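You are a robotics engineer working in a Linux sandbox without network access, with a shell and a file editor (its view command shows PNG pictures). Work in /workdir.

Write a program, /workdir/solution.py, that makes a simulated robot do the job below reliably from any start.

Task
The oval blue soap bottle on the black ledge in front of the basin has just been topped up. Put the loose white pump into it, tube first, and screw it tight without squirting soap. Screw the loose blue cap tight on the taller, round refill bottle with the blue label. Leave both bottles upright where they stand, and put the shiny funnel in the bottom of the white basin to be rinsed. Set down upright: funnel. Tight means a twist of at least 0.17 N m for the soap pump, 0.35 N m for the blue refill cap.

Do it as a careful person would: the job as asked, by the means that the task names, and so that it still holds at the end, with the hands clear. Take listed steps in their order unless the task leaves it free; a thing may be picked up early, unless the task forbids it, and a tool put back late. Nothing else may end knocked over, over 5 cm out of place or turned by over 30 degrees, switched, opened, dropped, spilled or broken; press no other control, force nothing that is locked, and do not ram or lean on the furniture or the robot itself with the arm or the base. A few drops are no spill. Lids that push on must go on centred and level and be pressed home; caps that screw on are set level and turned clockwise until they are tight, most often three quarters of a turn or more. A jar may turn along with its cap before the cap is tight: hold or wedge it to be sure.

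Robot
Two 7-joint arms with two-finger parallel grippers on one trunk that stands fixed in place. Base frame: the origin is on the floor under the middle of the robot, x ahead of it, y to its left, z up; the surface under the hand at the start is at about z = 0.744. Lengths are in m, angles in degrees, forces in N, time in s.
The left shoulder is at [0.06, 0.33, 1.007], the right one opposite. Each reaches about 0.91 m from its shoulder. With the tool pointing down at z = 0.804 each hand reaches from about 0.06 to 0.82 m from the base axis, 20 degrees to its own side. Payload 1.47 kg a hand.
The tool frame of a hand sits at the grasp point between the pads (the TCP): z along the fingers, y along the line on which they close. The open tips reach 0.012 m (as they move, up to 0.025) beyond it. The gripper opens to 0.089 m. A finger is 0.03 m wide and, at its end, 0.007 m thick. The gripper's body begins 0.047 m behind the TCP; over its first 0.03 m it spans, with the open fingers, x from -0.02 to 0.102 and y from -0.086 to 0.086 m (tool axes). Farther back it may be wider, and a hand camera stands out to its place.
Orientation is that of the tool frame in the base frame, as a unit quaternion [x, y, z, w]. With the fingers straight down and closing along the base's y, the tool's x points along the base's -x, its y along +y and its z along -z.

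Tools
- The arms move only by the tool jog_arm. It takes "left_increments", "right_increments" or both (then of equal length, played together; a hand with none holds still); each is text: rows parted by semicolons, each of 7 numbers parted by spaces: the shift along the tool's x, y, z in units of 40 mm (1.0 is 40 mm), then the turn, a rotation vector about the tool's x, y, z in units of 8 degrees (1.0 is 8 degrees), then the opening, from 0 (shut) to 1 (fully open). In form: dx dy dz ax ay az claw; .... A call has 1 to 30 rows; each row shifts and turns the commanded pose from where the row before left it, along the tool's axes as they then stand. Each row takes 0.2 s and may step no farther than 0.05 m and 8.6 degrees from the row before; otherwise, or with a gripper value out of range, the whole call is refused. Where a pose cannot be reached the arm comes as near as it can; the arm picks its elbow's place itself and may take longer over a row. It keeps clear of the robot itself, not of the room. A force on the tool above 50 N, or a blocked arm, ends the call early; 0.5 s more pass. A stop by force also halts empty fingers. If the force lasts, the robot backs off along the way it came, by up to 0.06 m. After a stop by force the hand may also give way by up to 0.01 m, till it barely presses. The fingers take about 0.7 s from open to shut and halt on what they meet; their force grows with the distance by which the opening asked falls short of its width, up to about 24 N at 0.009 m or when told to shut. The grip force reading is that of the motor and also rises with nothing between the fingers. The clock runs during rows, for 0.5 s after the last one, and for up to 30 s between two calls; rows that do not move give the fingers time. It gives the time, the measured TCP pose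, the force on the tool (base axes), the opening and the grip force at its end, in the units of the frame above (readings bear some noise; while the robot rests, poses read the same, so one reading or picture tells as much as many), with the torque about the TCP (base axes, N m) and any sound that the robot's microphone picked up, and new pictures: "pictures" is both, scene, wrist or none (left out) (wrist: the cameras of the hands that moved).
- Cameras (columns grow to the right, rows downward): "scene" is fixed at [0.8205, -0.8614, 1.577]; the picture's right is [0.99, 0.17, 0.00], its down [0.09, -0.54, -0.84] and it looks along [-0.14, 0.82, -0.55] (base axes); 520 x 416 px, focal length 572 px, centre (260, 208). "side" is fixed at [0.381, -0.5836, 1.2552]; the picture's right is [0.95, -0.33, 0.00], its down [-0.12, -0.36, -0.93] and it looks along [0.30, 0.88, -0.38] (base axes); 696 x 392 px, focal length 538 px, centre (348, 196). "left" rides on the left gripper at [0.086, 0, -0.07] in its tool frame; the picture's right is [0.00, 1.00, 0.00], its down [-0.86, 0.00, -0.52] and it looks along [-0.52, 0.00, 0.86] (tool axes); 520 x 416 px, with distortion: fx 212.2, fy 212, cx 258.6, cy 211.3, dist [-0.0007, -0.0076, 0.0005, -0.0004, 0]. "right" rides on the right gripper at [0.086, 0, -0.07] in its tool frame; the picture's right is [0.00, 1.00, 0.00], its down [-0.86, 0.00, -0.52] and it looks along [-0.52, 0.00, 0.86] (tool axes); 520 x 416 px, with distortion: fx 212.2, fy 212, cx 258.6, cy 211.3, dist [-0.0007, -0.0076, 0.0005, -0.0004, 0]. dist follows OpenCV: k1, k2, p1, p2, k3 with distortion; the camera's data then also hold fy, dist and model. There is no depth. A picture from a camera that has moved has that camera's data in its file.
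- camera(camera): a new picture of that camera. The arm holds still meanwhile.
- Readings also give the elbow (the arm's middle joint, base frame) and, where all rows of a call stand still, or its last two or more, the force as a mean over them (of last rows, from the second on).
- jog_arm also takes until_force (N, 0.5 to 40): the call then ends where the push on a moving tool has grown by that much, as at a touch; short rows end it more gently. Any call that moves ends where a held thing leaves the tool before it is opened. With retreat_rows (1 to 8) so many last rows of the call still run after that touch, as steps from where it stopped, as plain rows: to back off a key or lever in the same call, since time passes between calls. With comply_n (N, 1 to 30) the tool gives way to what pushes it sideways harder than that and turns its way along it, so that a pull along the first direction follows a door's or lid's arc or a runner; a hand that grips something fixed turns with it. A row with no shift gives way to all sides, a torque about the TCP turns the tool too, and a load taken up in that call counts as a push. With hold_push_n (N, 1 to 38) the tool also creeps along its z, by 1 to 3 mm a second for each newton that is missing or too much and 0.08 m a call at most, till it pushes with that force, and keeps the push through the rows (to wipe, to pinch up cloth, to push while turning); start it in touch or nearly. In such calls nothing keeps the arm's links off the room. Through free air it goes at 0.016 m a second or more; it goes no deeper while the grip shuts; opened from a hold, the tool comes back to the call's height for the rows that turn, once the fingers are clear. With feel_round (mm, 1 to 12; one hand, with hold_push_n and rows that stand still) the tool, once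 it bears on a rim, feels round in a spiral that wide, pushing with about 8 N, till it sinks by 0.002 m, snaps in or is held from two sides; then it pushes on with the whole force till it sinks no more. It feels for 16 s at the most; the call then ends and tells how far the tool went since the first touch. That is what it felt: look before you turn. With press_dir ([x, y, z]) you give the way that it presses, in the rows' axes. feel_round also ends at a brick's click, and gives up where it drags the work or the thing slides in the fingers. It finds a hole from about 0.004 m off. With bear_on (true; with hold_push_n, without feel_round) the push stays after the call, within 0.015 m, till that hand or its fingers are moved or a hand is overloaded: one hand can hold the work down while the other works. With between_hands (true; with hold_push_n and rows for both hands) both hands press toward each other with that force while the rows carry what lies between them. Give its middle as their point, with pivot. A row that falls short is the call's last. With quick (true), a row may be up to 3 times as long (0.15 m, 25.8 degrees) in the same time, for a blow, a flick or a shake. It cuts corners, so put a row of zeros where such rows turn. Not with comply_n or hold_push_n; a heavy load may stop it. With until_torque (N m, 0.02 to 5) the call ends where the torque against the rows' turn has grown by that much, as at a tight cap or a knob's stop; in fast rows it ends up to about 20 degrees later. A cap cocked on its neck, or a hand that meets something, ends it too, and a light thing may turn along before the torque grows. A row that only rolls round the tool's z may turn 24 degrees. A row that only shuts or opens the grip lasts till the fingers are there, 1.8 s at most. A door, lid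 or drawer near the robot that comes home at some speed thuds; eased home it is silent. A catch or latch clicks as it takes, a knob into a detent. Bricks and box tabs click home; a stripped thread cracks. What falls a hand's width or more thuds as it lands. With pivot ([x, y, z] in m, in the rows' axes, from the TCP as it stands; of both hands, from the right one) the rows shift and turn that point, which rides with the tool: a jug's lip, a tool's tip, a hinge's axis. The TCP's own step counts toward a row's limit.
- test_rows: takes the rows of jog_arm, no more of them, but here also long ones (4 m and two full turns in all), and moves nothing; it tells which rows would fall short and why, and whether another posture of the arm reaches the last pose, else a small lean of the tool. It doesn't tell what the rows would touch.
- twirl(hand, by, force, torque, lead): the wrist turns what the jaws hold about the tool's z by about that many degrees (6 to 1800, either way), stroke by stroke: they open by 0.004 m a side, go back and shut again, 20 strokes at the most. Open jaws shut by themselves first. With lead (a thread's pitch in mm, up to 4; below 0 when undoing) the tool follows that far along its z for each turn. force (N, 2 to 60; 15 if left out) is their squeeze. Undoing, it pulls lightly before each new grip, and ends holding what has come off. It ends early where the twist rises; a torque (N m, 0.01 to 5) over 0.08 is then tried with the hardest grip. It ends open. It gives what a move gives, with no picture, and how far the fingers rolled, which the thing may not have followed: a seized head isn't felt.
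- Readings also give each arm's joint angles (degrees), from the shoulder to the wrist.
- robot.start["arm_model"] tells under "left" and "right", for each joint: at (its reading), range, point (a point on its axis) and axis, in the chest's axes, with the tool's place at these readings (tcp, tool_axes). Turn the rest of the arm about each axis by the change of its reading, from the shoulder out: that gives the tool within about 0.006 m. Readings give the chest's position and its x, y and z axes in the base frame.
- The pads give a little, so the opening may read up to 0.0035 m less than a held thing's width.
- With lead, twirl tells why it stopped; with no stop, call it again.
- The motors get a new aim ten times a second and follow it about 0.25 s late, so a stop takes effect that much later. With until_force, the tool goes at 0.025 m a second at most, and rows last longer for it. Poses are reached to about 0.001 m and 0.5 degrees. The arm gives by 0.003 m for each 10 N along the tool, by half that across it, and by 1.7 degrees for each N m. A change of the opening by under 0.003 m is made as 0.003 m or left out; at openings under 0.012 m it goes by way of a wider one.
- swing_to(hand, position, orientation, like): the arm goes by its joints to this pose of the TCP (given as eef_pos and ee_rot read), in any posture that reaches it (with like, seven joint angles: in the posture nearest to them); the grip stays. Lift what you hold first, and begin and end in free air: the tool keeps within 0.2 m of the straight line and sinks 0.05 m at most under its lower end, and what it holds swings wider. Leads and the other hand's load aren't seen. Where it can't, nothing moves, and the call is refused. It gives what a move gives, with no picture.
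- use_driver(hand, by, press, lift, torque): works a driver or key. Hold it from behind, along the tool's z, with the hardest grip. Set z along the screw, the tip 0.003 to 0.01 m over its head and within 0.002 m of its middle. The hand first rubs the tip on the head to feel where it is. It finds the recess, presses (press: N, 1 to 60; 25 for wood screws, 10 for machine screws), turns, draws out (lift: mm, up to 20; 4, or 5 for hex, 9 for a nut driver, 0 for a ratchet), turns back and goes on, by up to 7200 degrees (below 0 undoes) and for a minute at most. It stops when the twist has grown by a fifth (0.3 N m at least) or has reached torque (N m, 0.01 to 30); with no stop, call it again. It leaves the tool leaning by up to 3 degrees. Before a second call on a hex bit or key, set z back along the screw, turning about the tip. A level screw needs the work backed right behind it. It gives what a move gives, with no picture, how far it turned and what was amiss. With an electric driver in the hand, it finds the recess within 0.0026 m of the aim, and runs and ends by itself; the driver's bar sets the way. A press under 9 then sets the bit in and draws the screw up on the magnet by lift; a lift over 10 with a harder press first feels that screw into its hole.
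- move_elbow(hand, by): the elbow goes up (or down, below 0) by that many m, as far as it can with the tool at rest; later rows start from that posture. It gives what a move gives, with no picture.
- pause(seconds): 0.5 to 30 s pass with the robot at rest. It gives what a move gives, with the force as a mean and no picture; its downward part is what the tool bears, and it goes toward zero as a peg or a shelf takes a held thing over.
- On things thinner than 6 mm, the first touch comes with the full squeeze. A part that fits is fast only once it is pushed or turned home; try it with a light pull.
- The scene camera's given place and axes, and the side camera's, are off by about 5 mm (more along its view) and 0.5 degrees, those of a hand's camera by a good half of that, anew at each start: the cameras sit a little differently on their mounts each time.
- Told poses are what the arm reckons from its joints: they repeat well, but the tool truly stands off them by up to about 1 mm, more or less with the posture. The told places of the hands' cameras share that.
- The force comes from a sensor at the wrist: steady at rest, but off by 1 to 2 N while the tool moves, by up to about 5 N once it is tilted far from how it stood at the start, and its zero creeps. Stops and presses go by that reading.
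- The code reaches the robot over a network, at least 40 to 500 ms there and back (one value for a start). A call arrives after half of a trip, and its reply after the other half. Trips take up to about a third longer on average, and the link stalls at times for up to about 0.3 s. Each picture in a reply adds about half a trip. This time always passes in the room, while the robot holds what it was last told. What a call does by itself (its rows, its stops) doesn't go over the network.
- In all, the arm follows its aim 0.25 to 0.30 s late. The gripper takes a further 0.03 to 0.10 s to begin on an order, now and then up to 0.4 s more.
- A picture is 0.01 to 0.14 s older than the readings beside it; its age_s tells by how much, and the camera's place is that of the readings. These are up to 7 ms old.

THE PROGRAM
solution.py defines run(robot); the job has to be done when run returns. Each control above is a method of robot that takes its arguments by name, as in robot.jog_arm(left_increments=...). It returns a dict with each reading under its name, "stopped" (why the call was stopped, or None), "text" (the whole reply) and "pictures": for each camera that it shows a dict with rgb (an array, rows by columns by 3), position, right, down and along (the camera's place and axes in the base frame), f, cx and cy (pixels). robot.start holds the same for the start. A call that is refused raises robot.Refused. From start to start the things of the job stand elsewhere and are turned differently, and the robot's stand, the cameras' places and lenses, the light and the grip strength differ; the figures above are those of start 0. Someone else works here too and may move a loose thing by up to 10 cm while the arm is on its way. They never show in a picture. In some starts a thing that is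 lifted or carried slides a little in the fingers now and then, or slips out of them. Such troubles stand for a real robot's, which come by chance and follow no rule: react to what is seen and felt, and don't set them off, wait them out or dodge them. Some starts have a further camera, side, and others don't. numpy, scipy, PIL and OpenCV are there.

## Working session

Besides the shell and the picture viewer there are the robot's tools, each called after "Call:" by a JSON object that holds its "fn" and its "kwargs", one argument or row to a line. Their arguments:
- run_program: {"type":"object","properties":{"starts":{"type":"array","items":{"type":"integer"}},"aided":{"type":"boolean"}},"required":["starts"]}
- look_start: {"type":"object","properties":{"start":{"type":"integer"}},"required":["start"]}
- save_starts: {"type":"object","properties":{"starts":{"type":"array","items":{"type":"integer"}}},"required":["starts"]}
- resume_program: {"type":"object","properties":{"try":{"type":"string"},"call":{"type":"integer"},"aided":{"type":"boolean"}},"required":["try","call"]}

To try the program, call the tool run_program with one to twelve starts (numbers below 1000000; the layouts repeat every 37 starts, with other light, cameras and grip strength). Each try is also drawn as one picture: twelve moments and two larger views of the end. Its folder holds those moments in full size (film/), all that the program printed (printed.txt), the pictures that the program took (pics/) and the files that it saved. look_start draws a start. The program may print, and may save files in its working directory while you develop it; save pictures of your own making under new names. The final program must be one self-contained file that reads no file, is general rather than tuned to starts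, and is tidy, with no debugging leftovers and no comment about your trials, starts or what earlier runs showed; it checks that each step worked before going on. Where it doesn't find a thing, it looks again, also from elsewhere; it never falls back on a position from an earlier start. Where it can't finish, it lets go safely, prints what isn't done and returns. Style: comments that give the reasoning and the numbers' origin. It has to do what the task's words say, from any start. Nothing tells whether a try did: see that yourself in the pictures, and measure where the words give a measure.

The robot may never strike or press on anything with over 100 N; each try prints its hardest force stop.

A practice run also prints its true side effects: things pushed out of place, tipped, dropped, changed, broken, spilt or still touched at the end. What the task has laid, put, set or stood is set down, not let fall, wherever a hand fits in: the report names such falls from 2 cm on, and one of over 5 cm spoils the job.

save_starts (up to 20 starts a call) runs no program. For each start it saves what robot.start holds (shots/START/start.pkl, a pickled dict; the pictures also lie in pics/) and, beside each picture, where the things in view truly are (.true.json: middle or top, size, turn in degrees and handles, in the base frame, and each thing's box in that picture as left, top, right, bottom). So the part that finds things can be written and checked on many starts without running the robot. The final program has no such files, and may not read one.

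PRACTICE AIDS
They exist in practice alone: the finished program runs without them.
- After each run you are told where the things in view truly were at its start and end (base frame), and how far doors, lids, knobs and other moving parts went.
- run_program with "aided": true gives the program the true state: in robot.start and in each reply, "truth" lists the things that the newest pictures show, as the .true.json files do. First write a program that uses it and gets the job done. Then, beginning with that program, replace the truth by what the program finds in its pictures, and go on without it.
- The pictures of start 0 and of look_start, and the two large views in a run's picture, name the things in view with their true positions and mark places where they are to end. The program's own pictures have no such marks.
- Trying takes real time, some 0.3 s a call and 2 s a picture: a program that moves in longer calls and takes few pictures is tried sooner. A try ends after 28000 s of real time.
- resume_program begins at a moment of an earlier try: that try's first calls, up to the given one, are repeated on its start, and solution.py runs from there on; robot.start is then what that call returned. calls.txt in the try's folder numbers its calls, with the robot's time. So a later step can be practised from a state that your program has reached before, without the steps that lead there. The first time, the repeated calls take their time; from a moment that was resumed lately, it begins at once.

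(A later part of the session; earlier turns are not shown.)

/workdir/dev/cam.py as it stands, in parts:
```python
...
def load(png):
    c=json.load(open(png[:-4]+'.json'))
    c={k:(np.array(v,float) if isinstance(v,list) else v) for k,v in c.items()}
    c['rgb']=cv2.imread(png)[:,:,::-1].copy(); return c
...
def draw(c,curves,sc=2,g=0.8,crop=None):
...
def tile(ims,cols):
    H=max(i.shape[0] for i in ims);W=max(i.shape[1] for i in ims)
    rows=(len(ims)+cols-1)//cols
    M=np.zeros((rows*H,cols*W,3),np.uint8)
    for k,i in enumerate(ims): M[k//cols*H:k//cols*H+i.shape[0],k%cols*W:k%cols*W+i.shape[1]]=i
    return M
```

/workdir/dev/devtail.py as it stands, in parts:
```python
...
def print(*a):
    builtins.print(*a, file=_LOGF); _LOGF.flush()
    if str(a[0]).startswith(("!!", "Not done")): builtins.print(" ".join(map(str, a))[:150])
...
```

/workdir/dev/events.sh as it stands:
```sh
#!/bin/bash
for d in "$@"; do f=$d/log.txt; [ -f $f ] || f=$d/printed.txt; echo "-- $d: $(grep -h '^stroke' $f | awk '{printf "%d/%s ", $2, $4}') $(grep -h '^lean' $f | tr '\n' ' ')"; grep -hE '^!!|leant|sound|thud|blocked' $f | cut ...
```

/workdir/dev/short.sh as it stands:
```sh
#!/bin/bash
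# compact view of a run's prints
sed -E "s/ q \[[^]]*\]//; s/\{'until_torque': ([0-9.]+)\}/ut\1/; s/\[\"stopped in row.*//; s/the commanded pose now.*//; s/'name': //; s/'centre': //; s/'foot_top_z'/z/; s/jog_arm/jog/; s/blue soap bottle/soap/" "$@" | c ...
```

Call:
{"fn": "run_program", "kwargs": {
  "starts": [9,10,11,12,13,14,15,17,18,37,38,39],
  "aided": true
}}

```text
start 9: the program ran to its end; ended at 318 s after 213 calls; force stops 0; side effects: none; picture: runs/025_start9/film.png
truly, at the start (base frame, m): blue soap bottle middle [0.516, 0.207, 0.805], turned -96.0 degrees; soap refill bottle middle [0.539, 0.0, 0.83], turned 14.0 degrees; funnel middle [0.498, 0.404, 0.783], turned 177.0 degrees; basin top [0.766, 0.22, 0.78], turned -90.0 degrees; blue refill cap middle [0.5, 0.29, 0.753], turned -90.0 degrees; soap pump head middle [0.504, 0.089, 0.755], slid to -0.0 (shut 0.0, open 0.011); soap pump middle [0.538, 0.165, 0.758], turned -19.0 degrees
truly, at the end (base frame, m): blue soap bottle middle [0.515, 0.208, 0.805], turned -95.0 degrees; soap refill bottle middle [0.54, -0.002, 0.83], turned 14.0 degrees; funnel middle [0.745, 0.296, 0.821], turned 12.0 degrees; basin top [0.766, 0.22, 0.78], turned -90.0 degrees; blue refill cap middle [0.54, -0.002, 0.91], turned -114.0 degrees; tap knob middle [0.869, 0.216, 1.034], turned to 0.0 degrees (shut 0.0, open 90.0); soap pump head middle [0.513, 0.216, 0.895], slid to -0.0 (shut 0.0, open 0.011); soap pump middle [0.515, 0.208, 0.813], turned -166.0 degrees; spare pump middle [0.53, -0.4, 0.813], turned -82.0 degrees; clear spare bottle middle [0.53, -0.4, 0.805], turned -82.0 degrees; spare pump head middle [0.521, -0.401, 0.895], slid to -0.0 (shut 0.0, open 0.011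); bar of soap middle [0.645, -0.385, 0.759], turned -80.0 degrees; soap dish middle [0.8, -0.385, 0.756], turned 0.0 degrees
truly, parts that move: soap pump head slides from 0 (shut) to 11 (open) mm: -0 at the start, -0 to -0 on the way, -0 at the end; spare pump head slides from 0 (shut) to 11 (open) mm: -0 at the start, -0 to -0 on the way, -0 at the end; tap knob turns from 0 (shut) to 90 (open) degrees: 0 at the start, 0 to 0 on the way, 0 at the end

start 10: the program ran to its end; ended at 313 s after 207 calls; force stops 0; side effects: none; picture: runs/025_start10/film.png
truly, at the start (base frame, m): blue soap bottle middle [0.516, 0.207, 0.805], turned -96.0 degrees; soap refill bottle middle [0.532, -0.031, 0.83], turned -68.0 degrees; funnel middle [0.535, 0.429, 0.783], turned 111.0 degrees; basin top [0.766, 0.22, 0.78], turned -90.0 degrees; blue refill cap middle [0.5, 0.29, 0.753], turned -90.0 degrees; soap pump head middle [0.504, 0.089, 0.755], slid to -0.0 (shut 0.0, open 0.011); soap pump middle [0.538, 0.165, 0.758], turned -19.0 degrees; spare pump head middle [0.521, -0.401, 0.895], slid to -0.0 (shut 0.0, open 0.011); spare pump middle [0.53, -0.4, 0.813], turned -82.0 degrees
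truly, at the end (base frame, m): blue soap bottle middle [0.517, 0.207, 0.805], turned -95.0 degrees; soap refill bottle middle [0.532, -0.031, 0.83], turned -67.0 degrees; funnel middle [0.747, 0.152, 0.82], turned 66.0 degrees; basin top [0.766, 0.22, 0.78], turned -90.0 degrees; blue refill cap middle [0.532, -0.031, 0.91], turned -99.0 degrees; tap knob middle [0.869, 0.216, 1.034], turned to 0.0 degrees (shut 0.0, open 90.0); soap pump head middle [0.512, 0.214, 0.895], slid to -0.0 (shut 0.0, open 0.011); soap pump middle [0.517, 0.207, 0.813], turned -149.0 degrees; spare pump middle [0.53, -0.4, 0.813], turned -82.0 degrees; spare pump head middle [0.521, -0.401, 0.895], slid to -0.0 (shut 0.0, open 0.011); bar of soap middle [0.645, -0.385, 0.759], turned -80.0 degrees; soap dish middle [0.8, -0.385, 0.756], turned 0.0 degrees
truly, parts that move: soap pump head slides from 0 (shut) to 11 (open) mm: -0 at the start, -0 to -0 on the way, -0 at the end; spare pump head slides from 0 (shut) to 11 (open) mm: -0 at the start, -0 to -0 on the way, -0 at the end; tap knob turns from 0 (shut) to 90 (open) degrees: 0 at the start, 0 to 0 on the way, 0 at the end

start 11: the program ran to its end; ended at 339 s after 212 calls; force stops 0; side effects: none; picture: runs/025_start11/film.png
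truly, at the start (base frame, m): blue soap bottle middle [0.516, 0.207, 0.805], turned -96.0 degrees; soap refill bottle middle [0.51, -0.02, 0.83], turned -180.0 degrees; funnel middle [0.508, 0.425, 0.783], turned -131.0 degrees; basin top [0.766, 0.22, 0.78], turned -90.0 degrees; soap pump head middle [0.504, 0.089, 0.755], slid to -0.0 (shut 0.0, open 0.011); soap pump middle [0.538, 0.165, 0.758], turned -19.0 degrees; blue refill cap middle [0.5, 0.29, 0.753], turned -90.0 degrees; spare pump head middle [0.521, -0.401, 0.895], slid to -0.0 (shut 0.0, open 0.011); spare pump middle [0.53, -0.4, 0.813], turned -82.0 degrees
truly, at the end (base frame, m): blue soap bottle middle [0.516, 0.207, 0.805], turned -97.0 degrees; soap refill bottle middle [0.51, -0.02, 0.83], turned -180.0 degrees; funnel middle [0.73, 0.149, 0.821], turned 167.0 degrees; basin top [0.766, 0.22, 0.78], turned -90.0 degrees; blue refill cap middle [0.51, -0.02, 0.91], turned 140.0 degrees; tap knob middle [0.869, 0.216, 1.034], turned to 0.0 degrees (shut 0.0, open 90.0); soap pump head middle [0.515, 0.215, 0.895], slid to -0.0 (shut 0.0, open 0.011); soap pump middle [0.516, 0.207, 0.813], turned -171.0 degrees
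truly, parts that move: soap pump head slides from 0 (shut) to 11 (open) mm: -0 at the start, -0 to -0 on the way, -0 at the end; spare pump head slides from 0 (shut) to 11 (open) mm: -0 at the start, -0 to -0 on the way, -0 at the end; tap knob turns from 0 (shut) to 90 (open) degrees: 0 at the start, 0 to 0 on the way, 0 at the end

start 12: the program ran to its end; ended at 429 s after 246 calls; force stops 0; side effects: none; picture: runs/025_start12/film.png
truly, at the start (base frame, m): blue soap bottle middle [0.666, 0.157, 0.805], turned -96.0 degrees; soap refill bottle middle [0.675, -0.077, 0.83], turned 61.0 degrees; funnel middle [0.681, 0.398, 0.783], turned -36.0 degrees; basin top [0.916, 0.17, 0.78], turned -90.0 degrees; soap pump head middle [0.654, 0.039, 0.755], slid to -0.0 (shut 0.0, open 0.011); soap pump middle [0.688, 0.115, 0.758], turned -19.0 degrees; spare pump head middle [0.671, -0.451, 0.895], slid to -0.0 (shut 0.0, open 0.011)
truly, at the end (base frame, m): blue soap bottle middle [0.666, 0.158, 0.805], turned -96.0 degrees; soap refill bottle middle [0.675, -0.078, 0.83], turned 60.0 degrees; funnel middle [0.888, 0.241, 0.82], turned -139.0 degrees; basin top [0.916, 0.17, 0.78], turned -90.0 degrees; blue refill cap middle [0.675, -0.078, 0.91], turned -115.0 degrees; soap pump head middle [0.664, 0.166, 0.895], slid to -0.0 (shut 0.0, open 0.011); tap knob middle [1.019, 0.166, 1.034], turned to 0.0 degrees (shut 0.0, open 90.0); soap pump middle [0.666, 0.158, 0.813], turned -161.0 degrees; spare pump middle [0.68, -0.45, 0.813], turned -82.0 degrees; spare pump head middle [0.671, -0.451, 0.895], slid to -0.0 (shut 0.0, open 0.011); soap dish middle [0.95, -0.435, 0.756], turned 0.0 degrees
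truly, parts that move: soap pump head slides from 0 (shut) to 11 (open) mm: -0 at the start, -0 to -0 on the way, -0 at the end; spare pump head slides from 0 (shut) to 11 (open) mm: -0 at the start, -0 to -0 on the way, -0 at the end; tap knob turns from 0 (shut) to 90 (open) degrees: 0 at the start, 0 to 0 on the way, 0 at the end

start 13: the program ran to its end; ended at 387 s after 251 calls; force stops 0; side effects: none; picture: runs/025_start13/film.png
truly, at the start (base frame, m): blue soap bottle middle [0.666, 0.157, 0.805], turned -96.0 degrees; soap refill bottle middle [0.682, -0.067, 0.83], turned -173.0 degrees; funnel middle [0.672, 0.362, 0.783], turned -73.0 degrees; basin top [0.916, 0.17, 0.78], turned -90.0 degrees; blue refill cap middle [0.65, 0.24, 0.753], turned -90.0 degrees
truly, at the end (base frame, m): blue soap bottle middle [0.666, 0.156, 0.805], turned -96.0 degrees; soap refill bottle middle [0.682, -0.066, 0.83], turned -173.0 degrees; funnel middle [0.883, 0.24, 0.821], turned -164.0 degrees; basin top [0.916, 0.17, 0.78], turned -90.0 degrees; blue refill cap middle [0.682, -0.066, 0.91], turned -141.0 degrees; tap knob middle [1.019, 0.166, 1.034], turned to 0.0 degrees (shut 0.0, open 90.0); soap pump head middle [0.663, 0.163, 0.895], slid to -0.0 (shut 0.0, open 0.011); soap pump middle [0.666, 0.156, 0.813], turned -159.0 degrees; spare pump middle [0.68, -0.45, 0.813], turned -82.0 degrees; clear spare bottle middle [0.68, -0.45, 0.805], turned -82.0 degrees; spare pump head middle [0.671, -0.451, 0.895], slid to -0.0 (shut 0.0, open 0.011); bar of soap middle [0.795, -0.435, 0.759], turned -80.0 degrees; soap dish middle [0.95, -0.435, 0.756], turned 0.0 degrees
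truly, parts that move: spare pump head slides from 0 (shut) to 11 (open) mm: -0 at the start, -0 to -0 on the way, -0 at the end; soap pump head slides from 0 (shut) to 11 (open) mm: -0 at the start, -0 to -0 on the way, -0 at the end; tap knob turns from 0 (shut) to 90 (open) degrees: 0 at the start, 0 to 0 on the way, 0 at the end

start 14: the program ran to its end; ended at 367 s after 201 calls; force stops 0; side effects: none; picture: runs/025_start14/film.png
truly, at the start (base frame, m): blue soap bottle middle [0.516, 0.257, 0.805], turned -96.0 degrees; soap refill bottle middle [0.546, 0.03, 0.83], turned 161.0 degrees; funnel middle [0.504, 0.449, 0.783], turned -36.0 degrees; basin top [0.766, 0.27, 0.78], turned -90.0 degrees; blue refill cap middle [0.5, 0.34, 0.753], turned -90.0 degrees; soap pump head middle [0.504, 0.139, 0.755], slid to -0.0 (shut 0.0, open 0.011); soap pump middle [0.538, 0.215, 0.758], turned -19.0 degrees; spare pump head middle [0.521, -0.351, 0.895], slid to -0.0 (shut 0.0, open 0.011); tap knob middle [0.869, 0.266, 1.034], turned to 0.0 degrees (shut 0.0, open 90.0); spare pump middle [0.53, -0.35, 0.813], turned -82.0 degrees
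truly, at the end (base frame, m): blue soap bottle middle [0.517, 0.257, 0.805], turned -96.0 degrees; soap refill bottle middle [0.546, 0.031, 0.83], turned 162.0 degrees; funnel middle [0.744, 0.338, 0.82], turned -68.0 degrees; basin top [0.766, 0.27, 0.78], turned -90.0 degrees; blue refill cap middle [0.546, 0.031, 0.91], turned -93.0 degrees; tap knob middle [0.869, 0.266, 1.034], turned to 0.0 degrees (shut 0.0, open 90.0); soap pump middle [0.517, 0.257, 0.813], turned -148.0 degrees; soap pump head middle [0.512, 0.264, 0.895], slid to -0.0 (shut 0.0, open 0.011); bar of soap middle [0.645, -0.335, 0.759], turned -80.0 degrees
truly, parts that move: soap pump head slides from 0 (shut) to 11 (open) mm: -0 at the start, -0 to -0 on the way, -0 at the end; spare pump head slides from 0 (shut) to 11 (open) mm: -0 at the start, -0 to -0 on the way, -0 at the end; tap knob turns from 0 (shut) to 90 (open) degrees: 0 at the start, 0 to 0 on the way, 0 at the end
!! MOVED funnel [ 0.0521 -0.0598  0.    ] {'name': 'funnel', 'centre': [0.556, 0.389, 0.783], 'size': [0.084, 0.071, 0.078], 'yaw': -38.0, 'tilt': 0,

start 15: the program ran to its end; ended at 380 s after 224 calls; force stops 0; side effects: none; picture: runs/025_start15/film.png
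truly, at the start (base frame, m): blue soap bottle middle [0.566, 0.207, 0.805], turned -96.0 degrees; soap refill bottle middle [0.595, 0.01, 0.83], turned -146.0 degrees; funnel middle [0.619, 0.44, 0.783], turned -136.0 degrees; basin top [0.816, 0.22, 0.78], turned -90.0 degrees; blue refill cap middle [0.55, 0.29, 0.753], turned -90.0 degrees; soap pump head middle [0.554, 0.089, 0.755], slid to -0.0 (shut 0.0, open 0.011); soap pump middle [0.588, 0.165, 0.758], turned -19.0 degrees; spare pump head middle [0.571, -0.401, 0.895], slid to -0.0 (shut 0.0, open 0.011); spare pump middle [0.58, -0.4, 0.813], turned -82.0 degrees
truly, at the end (base frame, m): blue soap bottle middle [0.567, 0.208, 0.805], turned -95.0 degrees; soap refill bottle middle [0.594, 0.013, 0.83], turned -145.0 degrees; funnel middle [0.787, 0.287, 0.82], turned -105.0 degrees; basin top [0.816, 0.22, 0.78], turned -90.0 degrees; blue refill cap middle [0.594, 0.013, 0.91], turned -142.0 degrees; tap knob middle [0.919, 0.216, 1.034], turned to 0.0 degrees (shut 0.0, open 90.0); soap pump head middle [0.564, 0.216, 0.895], slid to -0.0 (shut 0.0, open 0.011); soap pump middle [0.567, 0.208, 0.813], turned -158.0 degrees; spare pump middle [0.58, -0.4, 0.813], turned -82.0 degrees; clear spare bottle middle [0.58, -0.4, 0.805], turned -82.0 degrees; spare pump head middle [0.571, -0.401, 0.895], slid to -0.0 (shut 0.0, open 0.011); bar of soap middle [0.695, -0.385, 0.759], turned -80.0 degrees
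truly, parts that move: soap pump head slides from 0 (shut) to 11 (open) mm: -0 at the start, -0 to -0 on the way, -0 at the end; spare pump head slides from 0 (shut) to 11 (open) mm: -0 at the start, -0 to -0 on the way, -0 at the end; tap knob turns from 0 (shut) to 90 (open) degrees: 0 at the start, 0 to 0 on the way, 0 at the end

start 17: the program ran to its end; ended at 318 s after 207 calls; force stops 0; side effects: none; picture: runs/025_start17/film.png
truly, at the start (base frame, m): blue soap bottle middle [0.516, 0.207, 0.805], turned -96.0 degrees; soap refill bottle middle [0.519, -0.032, 0.83], turned -3.0 degrees; funnel middle [0.548, 0.378, 0.783], turned 158.0 degrees; basin top [0.766, 0.22, 0.78], turned -90.0 degrees; blue refill cap middle [0.5, 0.29, 0.753], turned -90.0 degrees; soap pump head middle [0.504, 0.089, 0.755], slid to -0.0 (shut 0.0, open 0.011); soap pump middle [0.538, 0.165, 0.758], turned -19.0 degrees
truly, at the end (base frame, m): blue soap bottle middle [0.516, 0.207, 0.805], turned -96.0 degrees; soap refill bottle middle [0.519, -0.032, 0.83], turned -4.0 degrees; funnel middle [0.739, 0.15, 0.82], turned 128.0 degrees; basin top [0.766, 0.22, 0.78], turned -90.0 degrees; blue refill cap middle [0.519, -0.032, 0.91], turned -171.0 degrees; tap knob middle [0.869, 0.216, 1.034], turned to 0.0 degrees (shut 0.0, open 90.0); soap pump head middle [0.513, 0.215, 0.895], slid to -0.0 (shut 0.0, open 0.011); soap pump middle [0.516, 0.207, 0.813], turned -159.0 degrees; spare pump middle [0.53, -0.4, 0.813], turned -82.0 degrees; clear spare bottle middle [0.53, -0.4, 0.805], turned -82.0 degrees; spare pump head middle [0.521, -0.401, 0.895], slid to -0.0 (shut 0.0, open 0.011)
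truly, parts that move: soap pump head slides from 0 (shut) to 11 (open) mm: -0 at the start, -0 to -0 on the way, -0 at the end; spare pump head slides from 0 (shut) to 11 (open) mm: -0 at the start, -0 to -0 on the way, -0 at the end; tap knob turns from 0 (shut) to 90 (open) degrees: 0 at the start, 0 to 0 on the way, 0 at the end

start 18: the program ran to its end; ended at 327 s after 206 calls; force stops 0; side effects: none; picture: runs/025_start18/film.png
truly, at the start (base frame, m): blue soap bottle middle [0.516, 0.207, 0.805], turned -96.0 degrees; soap refill bottle middle [0.512, -0.014, 0.83], turned 72.0 degrees; funnel middle [0.499, 0.448, 0.783], turned 45.0 degrees; basin top [0.766, 0.22, 0.78], turned -90.0 degrees; soap pump head middle [0.504, 0.089, 0.755], slid to -0.0 (shut 0.0, open 0.011); soap pump middle [0.538, 0.165, 0.758], turned -19.0 degrees; spare pump head middle [0.521, -0.401, 0.895], slid to -0.0 (shut 0.0, open 0.011); blue refill cap middle [0.5, 0.29, 0.753], turned -90.0 degrees; spare pump middle [0.53, -0.4, 0.813], turned -82.0 degrees
truly, at the end (base frame, m): blue soap bottle middle [0.517, 0.207, 0.805], turned -96.0 degrees; soap refill bottle middle [0.512, -0.013, 0.83], turned 73.0 degrees; funnel middle [0.752, 0.297, 0.82], turned 31.0 degrees; basin top [0.766, 0.22, 0.78], turned -90.0 degrees; blue refill cap middle [0.512, -0.013, 0.91], turned -172.0 degrees; tap knob middle [0.869, 0.216, 1.034], turned to 0.0 degrees (shut 0.0, open 90.0); soap pump head middle [0.516, 0.216, 0.895], slid to -0.0 (shut 0.0, open 0.011); soap pump middle [0.517, 0.207, 0.813], turned -171.0 degrees; spare pump middle [0.53, -0.4, 0.813], turned -82.0 degrees; spare pump head middle [0.521, -0.401, 0.895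], slid to -0.0 (shut 0.0, open 0.011); bar of soap middle [0.645, -0.385, 0.759], turned -80.0 degrees
truly, parts that move: soap pump head slides from 0 (shut) to 11 (open) mm: -0 at the start, -0 to -0 on the way, -0 at the end; spare pump head slides from 0 (shut) to 11 (open) mm: -0 at the start, -0 to -0 on the way, -0 at the end; tap knob turns from 0 (shut) to 90 (open) degrees: 0 at the start, 0 to 0 on the way, 0 at the end

start 37: the program ran to its end; ended at 404 s after 233 calls; force stops 0; side effects: none; picture: runs/025_start37/film.png
truly, at the start (base frame, m): blue soap bottle middle [0.666, 0.157, 0.805], turned -96.0 degrees; soap refill bottle middle [0.656, -0.031, 0.83], turned 98.0 degrees; funnel middle [0.718, 0.34, 0.783], turned -15.0 degrees; basin top [0.916, 0.17, 0.78], turned -90.0 degrees; blue refill cap middle [0.65, 0.24, 0.753], turned -90.0 degrees; soap pump head middle [0.654, 0.039, 0.755], slid to -0.0 (shut 0.0, open 0.011); soap pump middle [0.688, 0.115, 0.758], turned -19.0 degrees
truly, at the end (base frame, m): blue soap bottle middle [0.668, 0.156, 0.805], turned -97.0 degrees; soap refill bottle middle [0.656, -0.031, 0.83], turned 98.0 degrees; funnel middle [0.891, 0.237, 0.82], turned -45.0 degrees; basin top [0.916, 0.17, 0.78], turned -90.0 degrees; blue refill cap middle [0.656, -0.031, 0.91], turned -128.0 degrees; soap pump head middle [0.667, 0.164, 0.895], slid to -0.0 (shut 0.0, open 0.011); tap knob middle [1.019, 0.166, 1.034], turned to 0.0 degrees (shut 0.0, open 90.0); soap pump middle [0.668, 0.156, 0.813], turned -178.0 degrees
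truly, parts that move: soap pump head slides from 0 (shut) to 11 (open) mm: -0 at the start, -0 to -0 on the way, -0 at the end; spare pump head slides from 0 (shut) to 11 (open) mm: -0 at the start, -0 to -0 on the way, -0 at the end; tap knob turns from 0 (shut) to 90 (open) degrees: 0 at the start, 0 to 0 on the way, 0 at the end

start 38: the program ran to its end; ended at 371 s after 237 calls; force stops 0; side effects: spilled 4 ml or g; something was spilt; picture: runs/025_start38/film.png
truly, at the start (base frame, m): blue soap bottle middle [0.566, 0.207, 0.805], turned -96.0 degrees; soap refill bottle middle [0.569, 0.032, 0.83], turned -165.0 degrees; funnel middle [0.593, 0.433, 0.783], turned 72.0 degrees; basin top [0.816, 0.22, 0.78], turned -90.0 degrees; blue refill cap middle [0.55, 0.29, 0.753], turned -90.0 degrees; soap pump head middle [0.554, 0.09, 0.755], slid to -0.0 (shut 0.0, open 0.011); soap pump middle [0.588, 0.165, 0.758], turned -19.0 degrees
truly, at the end (base frame, m): blue soap bottle middle [0.566, 0.207, 0.805], turned -96.0 degrees; soap refill bottle middle [0.568, 0.032, 0.83], turned -166.0 degrees; funnel middle [0.789, 0.299, 0.821], turned 73.0 degrees; basin top [0.816, 0.22, 0.78], turned -90.0 degrees; blue refill cap middle [0.568, 0.032, 0.91], turned -96.0 degrees; tap knob middle [0.919, 0.216, 1.034], turned to 0.0 degrees (shut 0.0, open 90.0); soap pump middle [0.566, 0.207, 0.813], turned -70.0 degrees; soap pump head middle [0.558, 0.204, 0.895], slid to -0.0 (shut 0.0, open 0.011)
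truly, parts that move: soap pump head slides from 0 (shut) to 11 (open) mm: -0 at the start, -0 to 6.3 on the way, -0 at the end; spare pump head slides from 0 (shut) to 11 (open) mm: -0 at the start, -0 to -0 on the way, -0 at the end; tap knob turns from 0 (shut) to 90 (open) degrees: 0 at the start, 0 to 0 on the way, 0 at the end
!! UNFINISHED the pump is not between the fingers
!! MOVED funnel [-0.022 -0.059  0.   ] {'name': 'funnel', 'centre': [0.571, 0.374, 0.783], 'size': [0.084, 0.071, 0.078], 'yaw': 72.0, 'tilt': 0, 'foo

start 39: the program ran to its end; ended at 317 s after 213 calls; force stops 0; side effects: none; picture: runs/025_start39/film.png
truly, at the start (base frame, m): blue soap bottle middle [0.616, 0.207, 0.805], turned -96.0 degrees; soap refill bottle middle [0.635, 0.039, 0.83], turned 126.0 degrees; funnel middle [0.601, 0.409, 0.783], turned -22.0 degrees; basin top [0.866, 0.22, 0.78], turned -90.0 degrees; soap pump head middle [0.604, 0.089, 0.755], slid to -0.0 (shut 0.0, open 0.011); soap pump middle [0.638, 0.165, 0.758], turned -19.0 degrees; spare pump head middle [0.621, -0.401, 0.895], slid to -0.0 (shut 0.0, open 0.011)
truly, at the end (base frame, m): blue soap bottle middle [0.62, 0.206, 0.805], turned -97.0 degrees; soap refill bottle middle [0.634, 0.041, 0.83], turned 126.0 degrees; funnel middle [0.844, 0.287, 0.82], turned -49.0 degrees; basin top [0.866, 0.22, 0.78], turned -90.0 degrees; blue refill cap middle [0.634, 0.041, 0.91], turned -68.0 degrees; tap knob middle [0.969, 0.216, 1.034], turned to 0.0 degrees (shut 0.0, open 90.0); soap pump middle [0.62, 0.206, 0.813], turned -153.0 degrees; soap pump head middle [0.616, 0.214, 0.895], slid to -0.0 (shut 0.0, open 0.011); spare pump head middle [0.621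, -0.401, 0.895], slid to -0.0 (shut 0.0, open 0.011)
truly, parts that move: soap pump head slides from 0 (shut) to 11 (open) mm: -0 at the start, -0 to -0 on the way, -0 at the end; spare pump head slides from 0 (shut) to 11 (open) mm: -0 at the start, -0 to -0 on the way, -0 at the end; tap knob turns from 0 (shut) to 90 (open) degrees: 0 at the start, 0 to 0 on the way, 0 at the end
!! MOVED soap [0.003 0.    0.   ] {'name': 'blue soap bottle', 'centre': [0.619, 0.207, 0.805], 'size': [0.082, 0.058, 0.122], 'yaw': -96.0, 'tilt': 0
```

```bash
cd /workdir; dev/events.sh runs/025* | grep -v '^$' | cut -c1-200; W=175 dev/short.sh runs/025_start38/log.txt | grep -n "" | sed -n '/UNFINISHED/{=;q}' ; W=175 dev/short.sh runs/025_start38/log.txt | grep -B42 -A3 UNFINISHED | cut -c1-150
```

```text
-- runs/025_start10: 289/0.0 179/0.0 65/0.27 209/0.0 210/0.0 46/0.55  lean 5 lean 20 lean 20 
-- runs/025_start11: 269/0.0 179/0.0 85/0.24 109/0.0 259/0.0 87/0.57  lean 21 lean 20 lean 20 
   slid#13 -1.5 0.5 3.3 tilt 0;
-- runs/025_start12: 259/0.0 210/0.0 62/0.23 109/0.13 79/0.12 79/0.0 79/0.0 79/0.05 21/0.56  lean 16 lean 35 lean 50 
-- runs/025_start13: 290/0.0 180/0.0 61/0.23 79/0.0 79/0.0 79/0.11 79/0.0 80/0.0 47/0.55  lean 16 lean 35 lean 50 
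   slid#10 -0.3 -0.8 -3.6 tilt 3;   slid#13 -4.1 -0.2 1.5 tilt 3;
-- runs/025_start14: 290/0.0 180/0.0 64/0.26 249/0.0 189/0.42  lean 5 lean 20 lean 20 lean 20 
!! MOVED funnel [ 0.0521 -0.0598  0.    ] {'name': 'funnel', 'centre': [0.556, 0.389, 0.783], 'size': [0.084, 0.071, 0.078], 'yaw': -38.0, 'tilt': 0, 'foot_top_z': [0.744, 0.822]}
-- runs/025_start15: 279/0.0 180/0.0 71/0.23 119/0.12 190/0.0 133/0.52  lean 16 lean 35 lean 60 
   slid#3 0.6 -1.7 -0.0 tilt 0;   slid#10 2.0 -0.5 -0.1 tilt 0;
-- runs/025_start17: 290/0.0 170/0.0 74/0.26 120/0.0 229/0.0 97/0.52  lean 11 lean 35 lean 20 
-- runs/025_start18: 270/0.0 179/0.0 84/0.26 120/0.02 259/0.0 78/0.53  lean 21 lean 35 lean 50 
-- runs/025_start37: 279/0.0 160/0.0 92/0.25 120/0.0 130/0.0 130/0.0 75/0.49  lean 25 lean 20 lean 50 
   slid#3 -1.7 2.5 0.4 tilt 1;   slid#10 -0.4 0.8 1.8 tilt 0;
-- runs/025_start38: 190/0.0 170/0.0 170/0.24 230/0.0 189/0.0 23/0.48  lean 25 lean 20 lean 35 lean 20 
!! UNFINISHED the pump is not between the fingers
!! MOVED funnel [-0.022 -0.059  0.   ] {'name': 'funnel', 'centre': [0.571, 0.374, 0.783], 'size': [0.084, 0.071, 0.078], 'yaw': 72.0, 'tilt': 0, 'foot_top_z': [0.744, 0.822]}
   slid#10 -0.5 -0.4 -8.3 tilt 4;   slid#13 -2.8 0.0 6.1 tilt 1;
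-- runs/025_start39: 250/0.0 219/0.0 66/0.26 199/0.0 190/0.0 57/0.51  lean 15 lean 20 lean 35 
!! MOVED soap [0.003 0.    0.   ] {'name': 'blue soap bottle', 'centre': [0.619, 0.207, 0.805], 'size': [0.082, 0.058, 0.122], 'yaw': -96.0, 'tilt': 0, 'foot_top_z': [0.744, 0.866]}
   slid#3 -1.4 0.0 -2.3 tilt 0;   slid#13 0.9 -0.4 3.4 tilt 1;
-- runs/025_start9: 279/0.0 179/0.0 78/0.31 250/0.0 189/0.39 8/0.56  lean 16 lean 20 lean 20 
81
#35 55.4 swing_to right  [0.4309, 0.2458, 0.9249] dq 0 F [-0.5, 0.8, -0.5] M [-0.09, -0.11, -0.08] w 0.0279 27.5  
#36 56.9 swing_to right  [0.668, 0.0093, 1.0595] dq 0 F [-1.1, 0.9, -0.1] M [-0.04, -0.09, -0.03] w 0.0279 27.3  
#37 58.5 swing_to right  [0.5443, 0.204, 0.9953] dq 1 F [-0.6, 0.8, -0.9] M [0.05, -0.16, -0.13] w 0.0275 28.0  
#38 59.4 jog right  [0.5455, 0.2045, 0.9974]  F [-0.6, 0.9, -1.2] M [0.05, -0.2, -0.14] w 0.0275 27.5  
#39 snap right 
   held moved [-0.0007 -0.0001 -0.0002] 1
#40 60.4 jog right  [0.5453, 0.1976, 0.9886]  F [-0.4, 0.9, -1.0] M [0.05, -0.14, -0.13] w 0.0275 27.6  
#41 snap right 
   held moved [-0.0003 -0.0002  0.0007] 0
#42 62.3 jog right  [0.545, 0.1975, 0.9644]  F [-0.5, 1.1, -0.9] M [0.04, -0.16, -0.16] w 0.0275 27.8  
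#43 snap right 
   held moved [ 0.0002 -0.0002 -0.0007] 0
#44 63.8 jog right  [0.5449, 0.2037, 0.9263]  F [-0.5, 0.8, -1.1] M [0.04, -0.19, -0.12] w 0.0275 28.1  
#45 snap right 
   held moved [0.0001 0.0002 0.0001] 0
#46 65.2 jog right  [0.545, 0.204, 0.89]  F [-0.3, 0.9, -1.0] M [0.04, -0.16, -0.13] w 0.0275 28.5  
#47 snap right 
   held moved [ 0.0003 -0.0007  0.    ] 0
#48 66.2 jog right  [0.5455, 0.2029, 0.885]  F [-0.6, 0.9, -0.8] M [0.04, -0.14, -0.14] w 0.0275 27.9  
#49 67.1 jog right  [0.5444, 0.2029, 0.8863]  F [-0.2, 1.0, -1.1] M [0.05, -0.18, -0.13] w 0.0275 27.5  
#50 68.0 jog right  [0.5454, 0.2029, 0.8851]  F [-0.5, 0.8, -1.2] M [0.04, -0.19, -0.11] w 0.0275 27.4  
#51 70.0 jog right {'until_force': 3} [0.5456, 0.203, 0.8797]  F [-0.5, 1.1, -0.4] M [0.05, -0.19, -0.14] w 0.0275 27.3 stopped in row 7 (right hand):
#52 71.0 jog right  [0.5456, 0.2029, 0.8797]  F [-0.4, 1.0, -1.1] M [0.05, -0.21, -0.15] w 0.0447 0.0  
#53 72.3 jog right  [0.4866, 0.1923, 0.8797]  F [-0.5, 1.0, -1.0] M [0.05, -0.18, -0.16] w 0.0447 0.1  
#54 73.9 jog right  [0.5013, 0.2144, 0.7909]  F [-0.9, 0.8, -1.0] M [-0.01, -0.18, -0.09] w 0.0447 0.0  
#55 75.3 jog right  [0.5013, 0.2133, 0.7928]  F [-0.9, 1.1, -0.7] M [0.01, -0.16, -0.14] w 0.0888 0.0  
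#56 snap right 
#57 76.3 jog right  [0.5011, 0.2144, 0.7917]  F [-0.7, 0.8, -0.5] M [0.01, -0.12, -0.1] w 0.0888 0.0  
#58 77.2 jog right  [0.5016, 0.2132, 0.7926]  F [-0.8, 1.0, -0.7] M [0.0, -0.14, -0.12] w 0.0888 0.1  
#59 78.1 jog right  [0.5013, 0.2144, 0.7917]  F [-0.9, 0.9, -0.8] M [0.0, -0.15, -0.1] w 0.0888 0.0  
#60 81.3 jog right {'until_force': 5} [0.561, 0.2078, 0.7923]  F [-1.2, 1.5, -0.5] M [0.0, -0.12, -0.17] w 0.0888 0.1  
#61 83.0 jog right  [0.5605, 0.2081, 0.7922]  F [-1.0, 0.9, -0.6] M [0.06, -0.12, -0.09] w 0.076 27.5  
#62 snap right 
#63 84.3 jog left  [0.3487, 0.2727, 1.2271]  F [0.4, 0.9, -0.5] M [-0.12, 0.06, 0.0] w 0.0389 0.0  
#64 88.3 jog left  [0.5664, 0.2069, 0.9538]  F [0.4, 0.5, -0.6] M [-0.07, 0.06, -0.01] w 0.0389 0.1  
#65 89.3 jog left  [0.5664, 0.2072, 0.9528]  F [0.3, 0.6, -0.9] M [-0.08, 0.05, 0.0] w 0.0389 0.1  
#66 snap left 
#67 snap right 
#68 91.4 jog left  [0.5714, 0.2087, 0.898]  F [-1.8, 1.0, 24.5] M [-0.1, 0.45, -0.02] w 0.0447 6.4  
#69 93.0 jog left  [0.5671, 0.2061, 0.881]  F [-1.3, 1.3, 19.6] M [-0.07, -0.48, -0.01] w 0.0588 8.6  
#70 93.8 jog left  [0.567, 0.2063, 0.883]  F [-0.9, 0.3, 18.4] M [-0.1, -0.39, 0.01] w 0.0571 8.7  
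#71 99.5 jog left  [0.567, 0.2064, 0.8828]  F [-0.6, 0.3, 18.7] M [-0.07, -0.39, 0.01] w 0.0571 9.0  
!! UNFINISHED the pump is not between the fingers
#72 snap left 
#73 snap right 
#74 snap scene 
```

```bash
cd /workdir; cat > dev/logs.py <<'E'
import pickle,numpy as np,cv2,sys
sys.path.insert(0,'/workdir/dev')
import cam
def log(run): return pickle.load(open(f'/workdir/runs/{run}/log.pkl','rb'))
def show(run,ns,out='/tmp/m.png',cols=4,sc=0.8,g=0.8,crop=None):
    L={e['n']:e for e in log(run)}; ims=[]
    for n in ns:
        im=cam.draw(L[n]['pic'],[],sc,g,crop).copy(); cv2.putText(im,'%s #%d %s'%(run,n,L[n]['cam']),(3,12),0,0.4,(0,255,255),1); ims.append(im)
    cv2.imwrite(out,cam.tile(ims,cols))
if __name__=='__main__':
    show(sys.argv[1],list(map(int,sys.argv[2:])))
E
python dev/logs.py 025_start38 47 56 62 66 67 72 73 74; python - <<'E'
import sys; sys.path.insert(0,'/workdir/dev')
from logs import *
np.set_printoptions(precision=3,suppress=True)
for e in log('025_start38'):
    if 45<e['n']<75: print(e['n'],e['things']['pump'][:3,0],[(t['name'][5:],t['centre'],t.get('yaw'),t.get('tilt'),t.get('axis')) for t in e['truth'] if t['name'].startswith('soap pump')])
E
```

```text
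47 [-0.891  0.3   -0.341] [('pump', [0.566, 0.208, 0.837], -4.0, 0, None), ('pump head', [0.566, 0.199, 0.919], None, None, [0.0, 0.0, -1.0])]
56 [ 0.082 -0.997 -0.001] [('pump', [0.558, 0.212, 0.825], -2.0, 15, None), ('pump head', [0.575, 0.193, 0.903], None, None, [-0.21, 0.13, -0.97])]
62 [ 0.082 -0.997 -0.001] [('pump', [0.567, 0.207, 0.817], 102.0, 0, None), ('pump head', [0.575, 0.209, 0.899], None, None, [0.0, 0.0, -1.0])]
66 [ 0.082 -0.997 -0.001] [('pump head', [0.575, 0.209, 0.899], None, None, [0.0, 0.0, -1.0]), ('pump', [0.567, 0.207, 0.817], 102.0, 0, None)]
67 [ 0.082 -0.997 -0.001] [('pump head', [0.575, 0.209, 0.899], None, None, [0.0, 0.0, -1.0]), ('pump', [0.567, 0.207, 0.817], 102.0, 0, None)]
72 [0.97  0.243 0.   ] [('pump head', [0.586, 0.208, 0.894], None, None, [-0.08, 0.01, -1.0]), ('pump', [0.572, 0.207, 0.818], 100.0, 5, None)]
73 [0.97  0.243 0.   ] [('pump head', [0.586, 0.208, 0.894], None, None, [-0.08, 0.01, -1.0]), ('pump', [0.572, 0.207, 0.818], 100.0, 5, None)]
74 [0.97  0.243 0.   ] [('pump head', [0.586, 0.208, 0.894], None, None, [-0.08, 0.01, -1.0]), ('pump', [0.572, 0.207, 0.818], 100.0, 5, None)]
```

View /tmp/m.png

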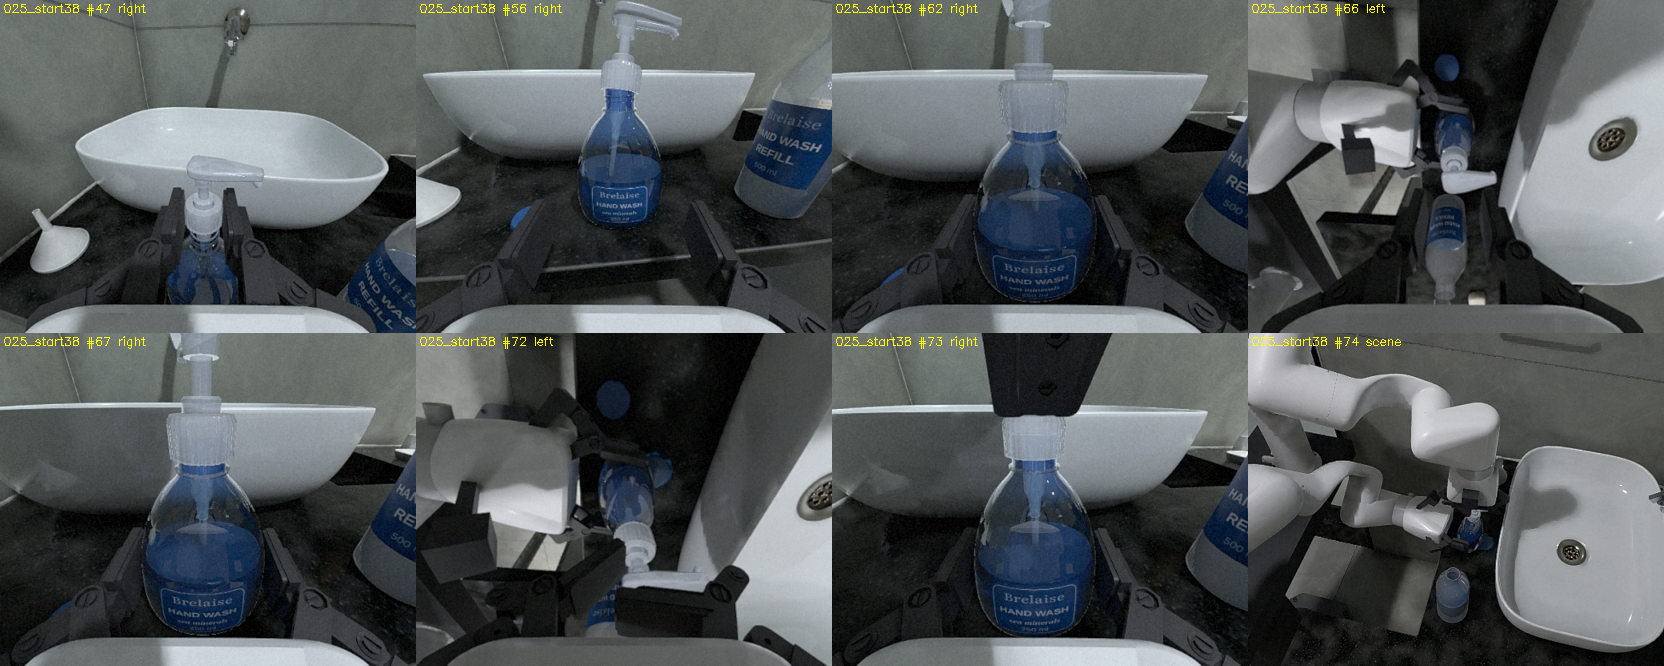

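```bash
cd /workdir
python - <<'E'
import sys,glob; sys.path.insert(0,'/workdir/dev')
from logs import *
runs=sorted(d.split('/')[-1] for d in glob.glob('/workdir/runs/02[345]*'))
ims=[]
for r in runs[:24]:
    L=log(r); e=L[0] if L[0]['cam']!='scene' else L[1]
    im=cam.draw(e['pic'],[],0.52,1.0).copy(); cv2.putText(im,r,(3,12),0,0.4,(0,255,255),1); ims.append(im)
cv2.imwrite('/tmp/m.png',cam.tile(ims,6))
L=log('025_start9'); cv2.imwrite('/tmp/n.png',cam.draw(L[2]['pic'],[],3,0.7,(100,200,420,416)))
print({k:v for k,v in L[2]['pic'].items() if k!='rgb'})
E
```

```text
{'position': array([0.5992, 0.2201, 1.0782]), 'right': array([-0.0039, -1.    ,  0.0011]), 'down': array([-0.6581,  0.0018, -0.7529]), 'along': array([ 0.7529, -0.0036, -0.6581]), 'f': 212.2, 'cx': 258.6, 'cy': 211.3, 'fy': 212.0, 'dist': array([-0.0007, -0.0076,  0.0005, -0.0004,  0.    ]), 'model': 'radial', 'age_s': 0.037}
```

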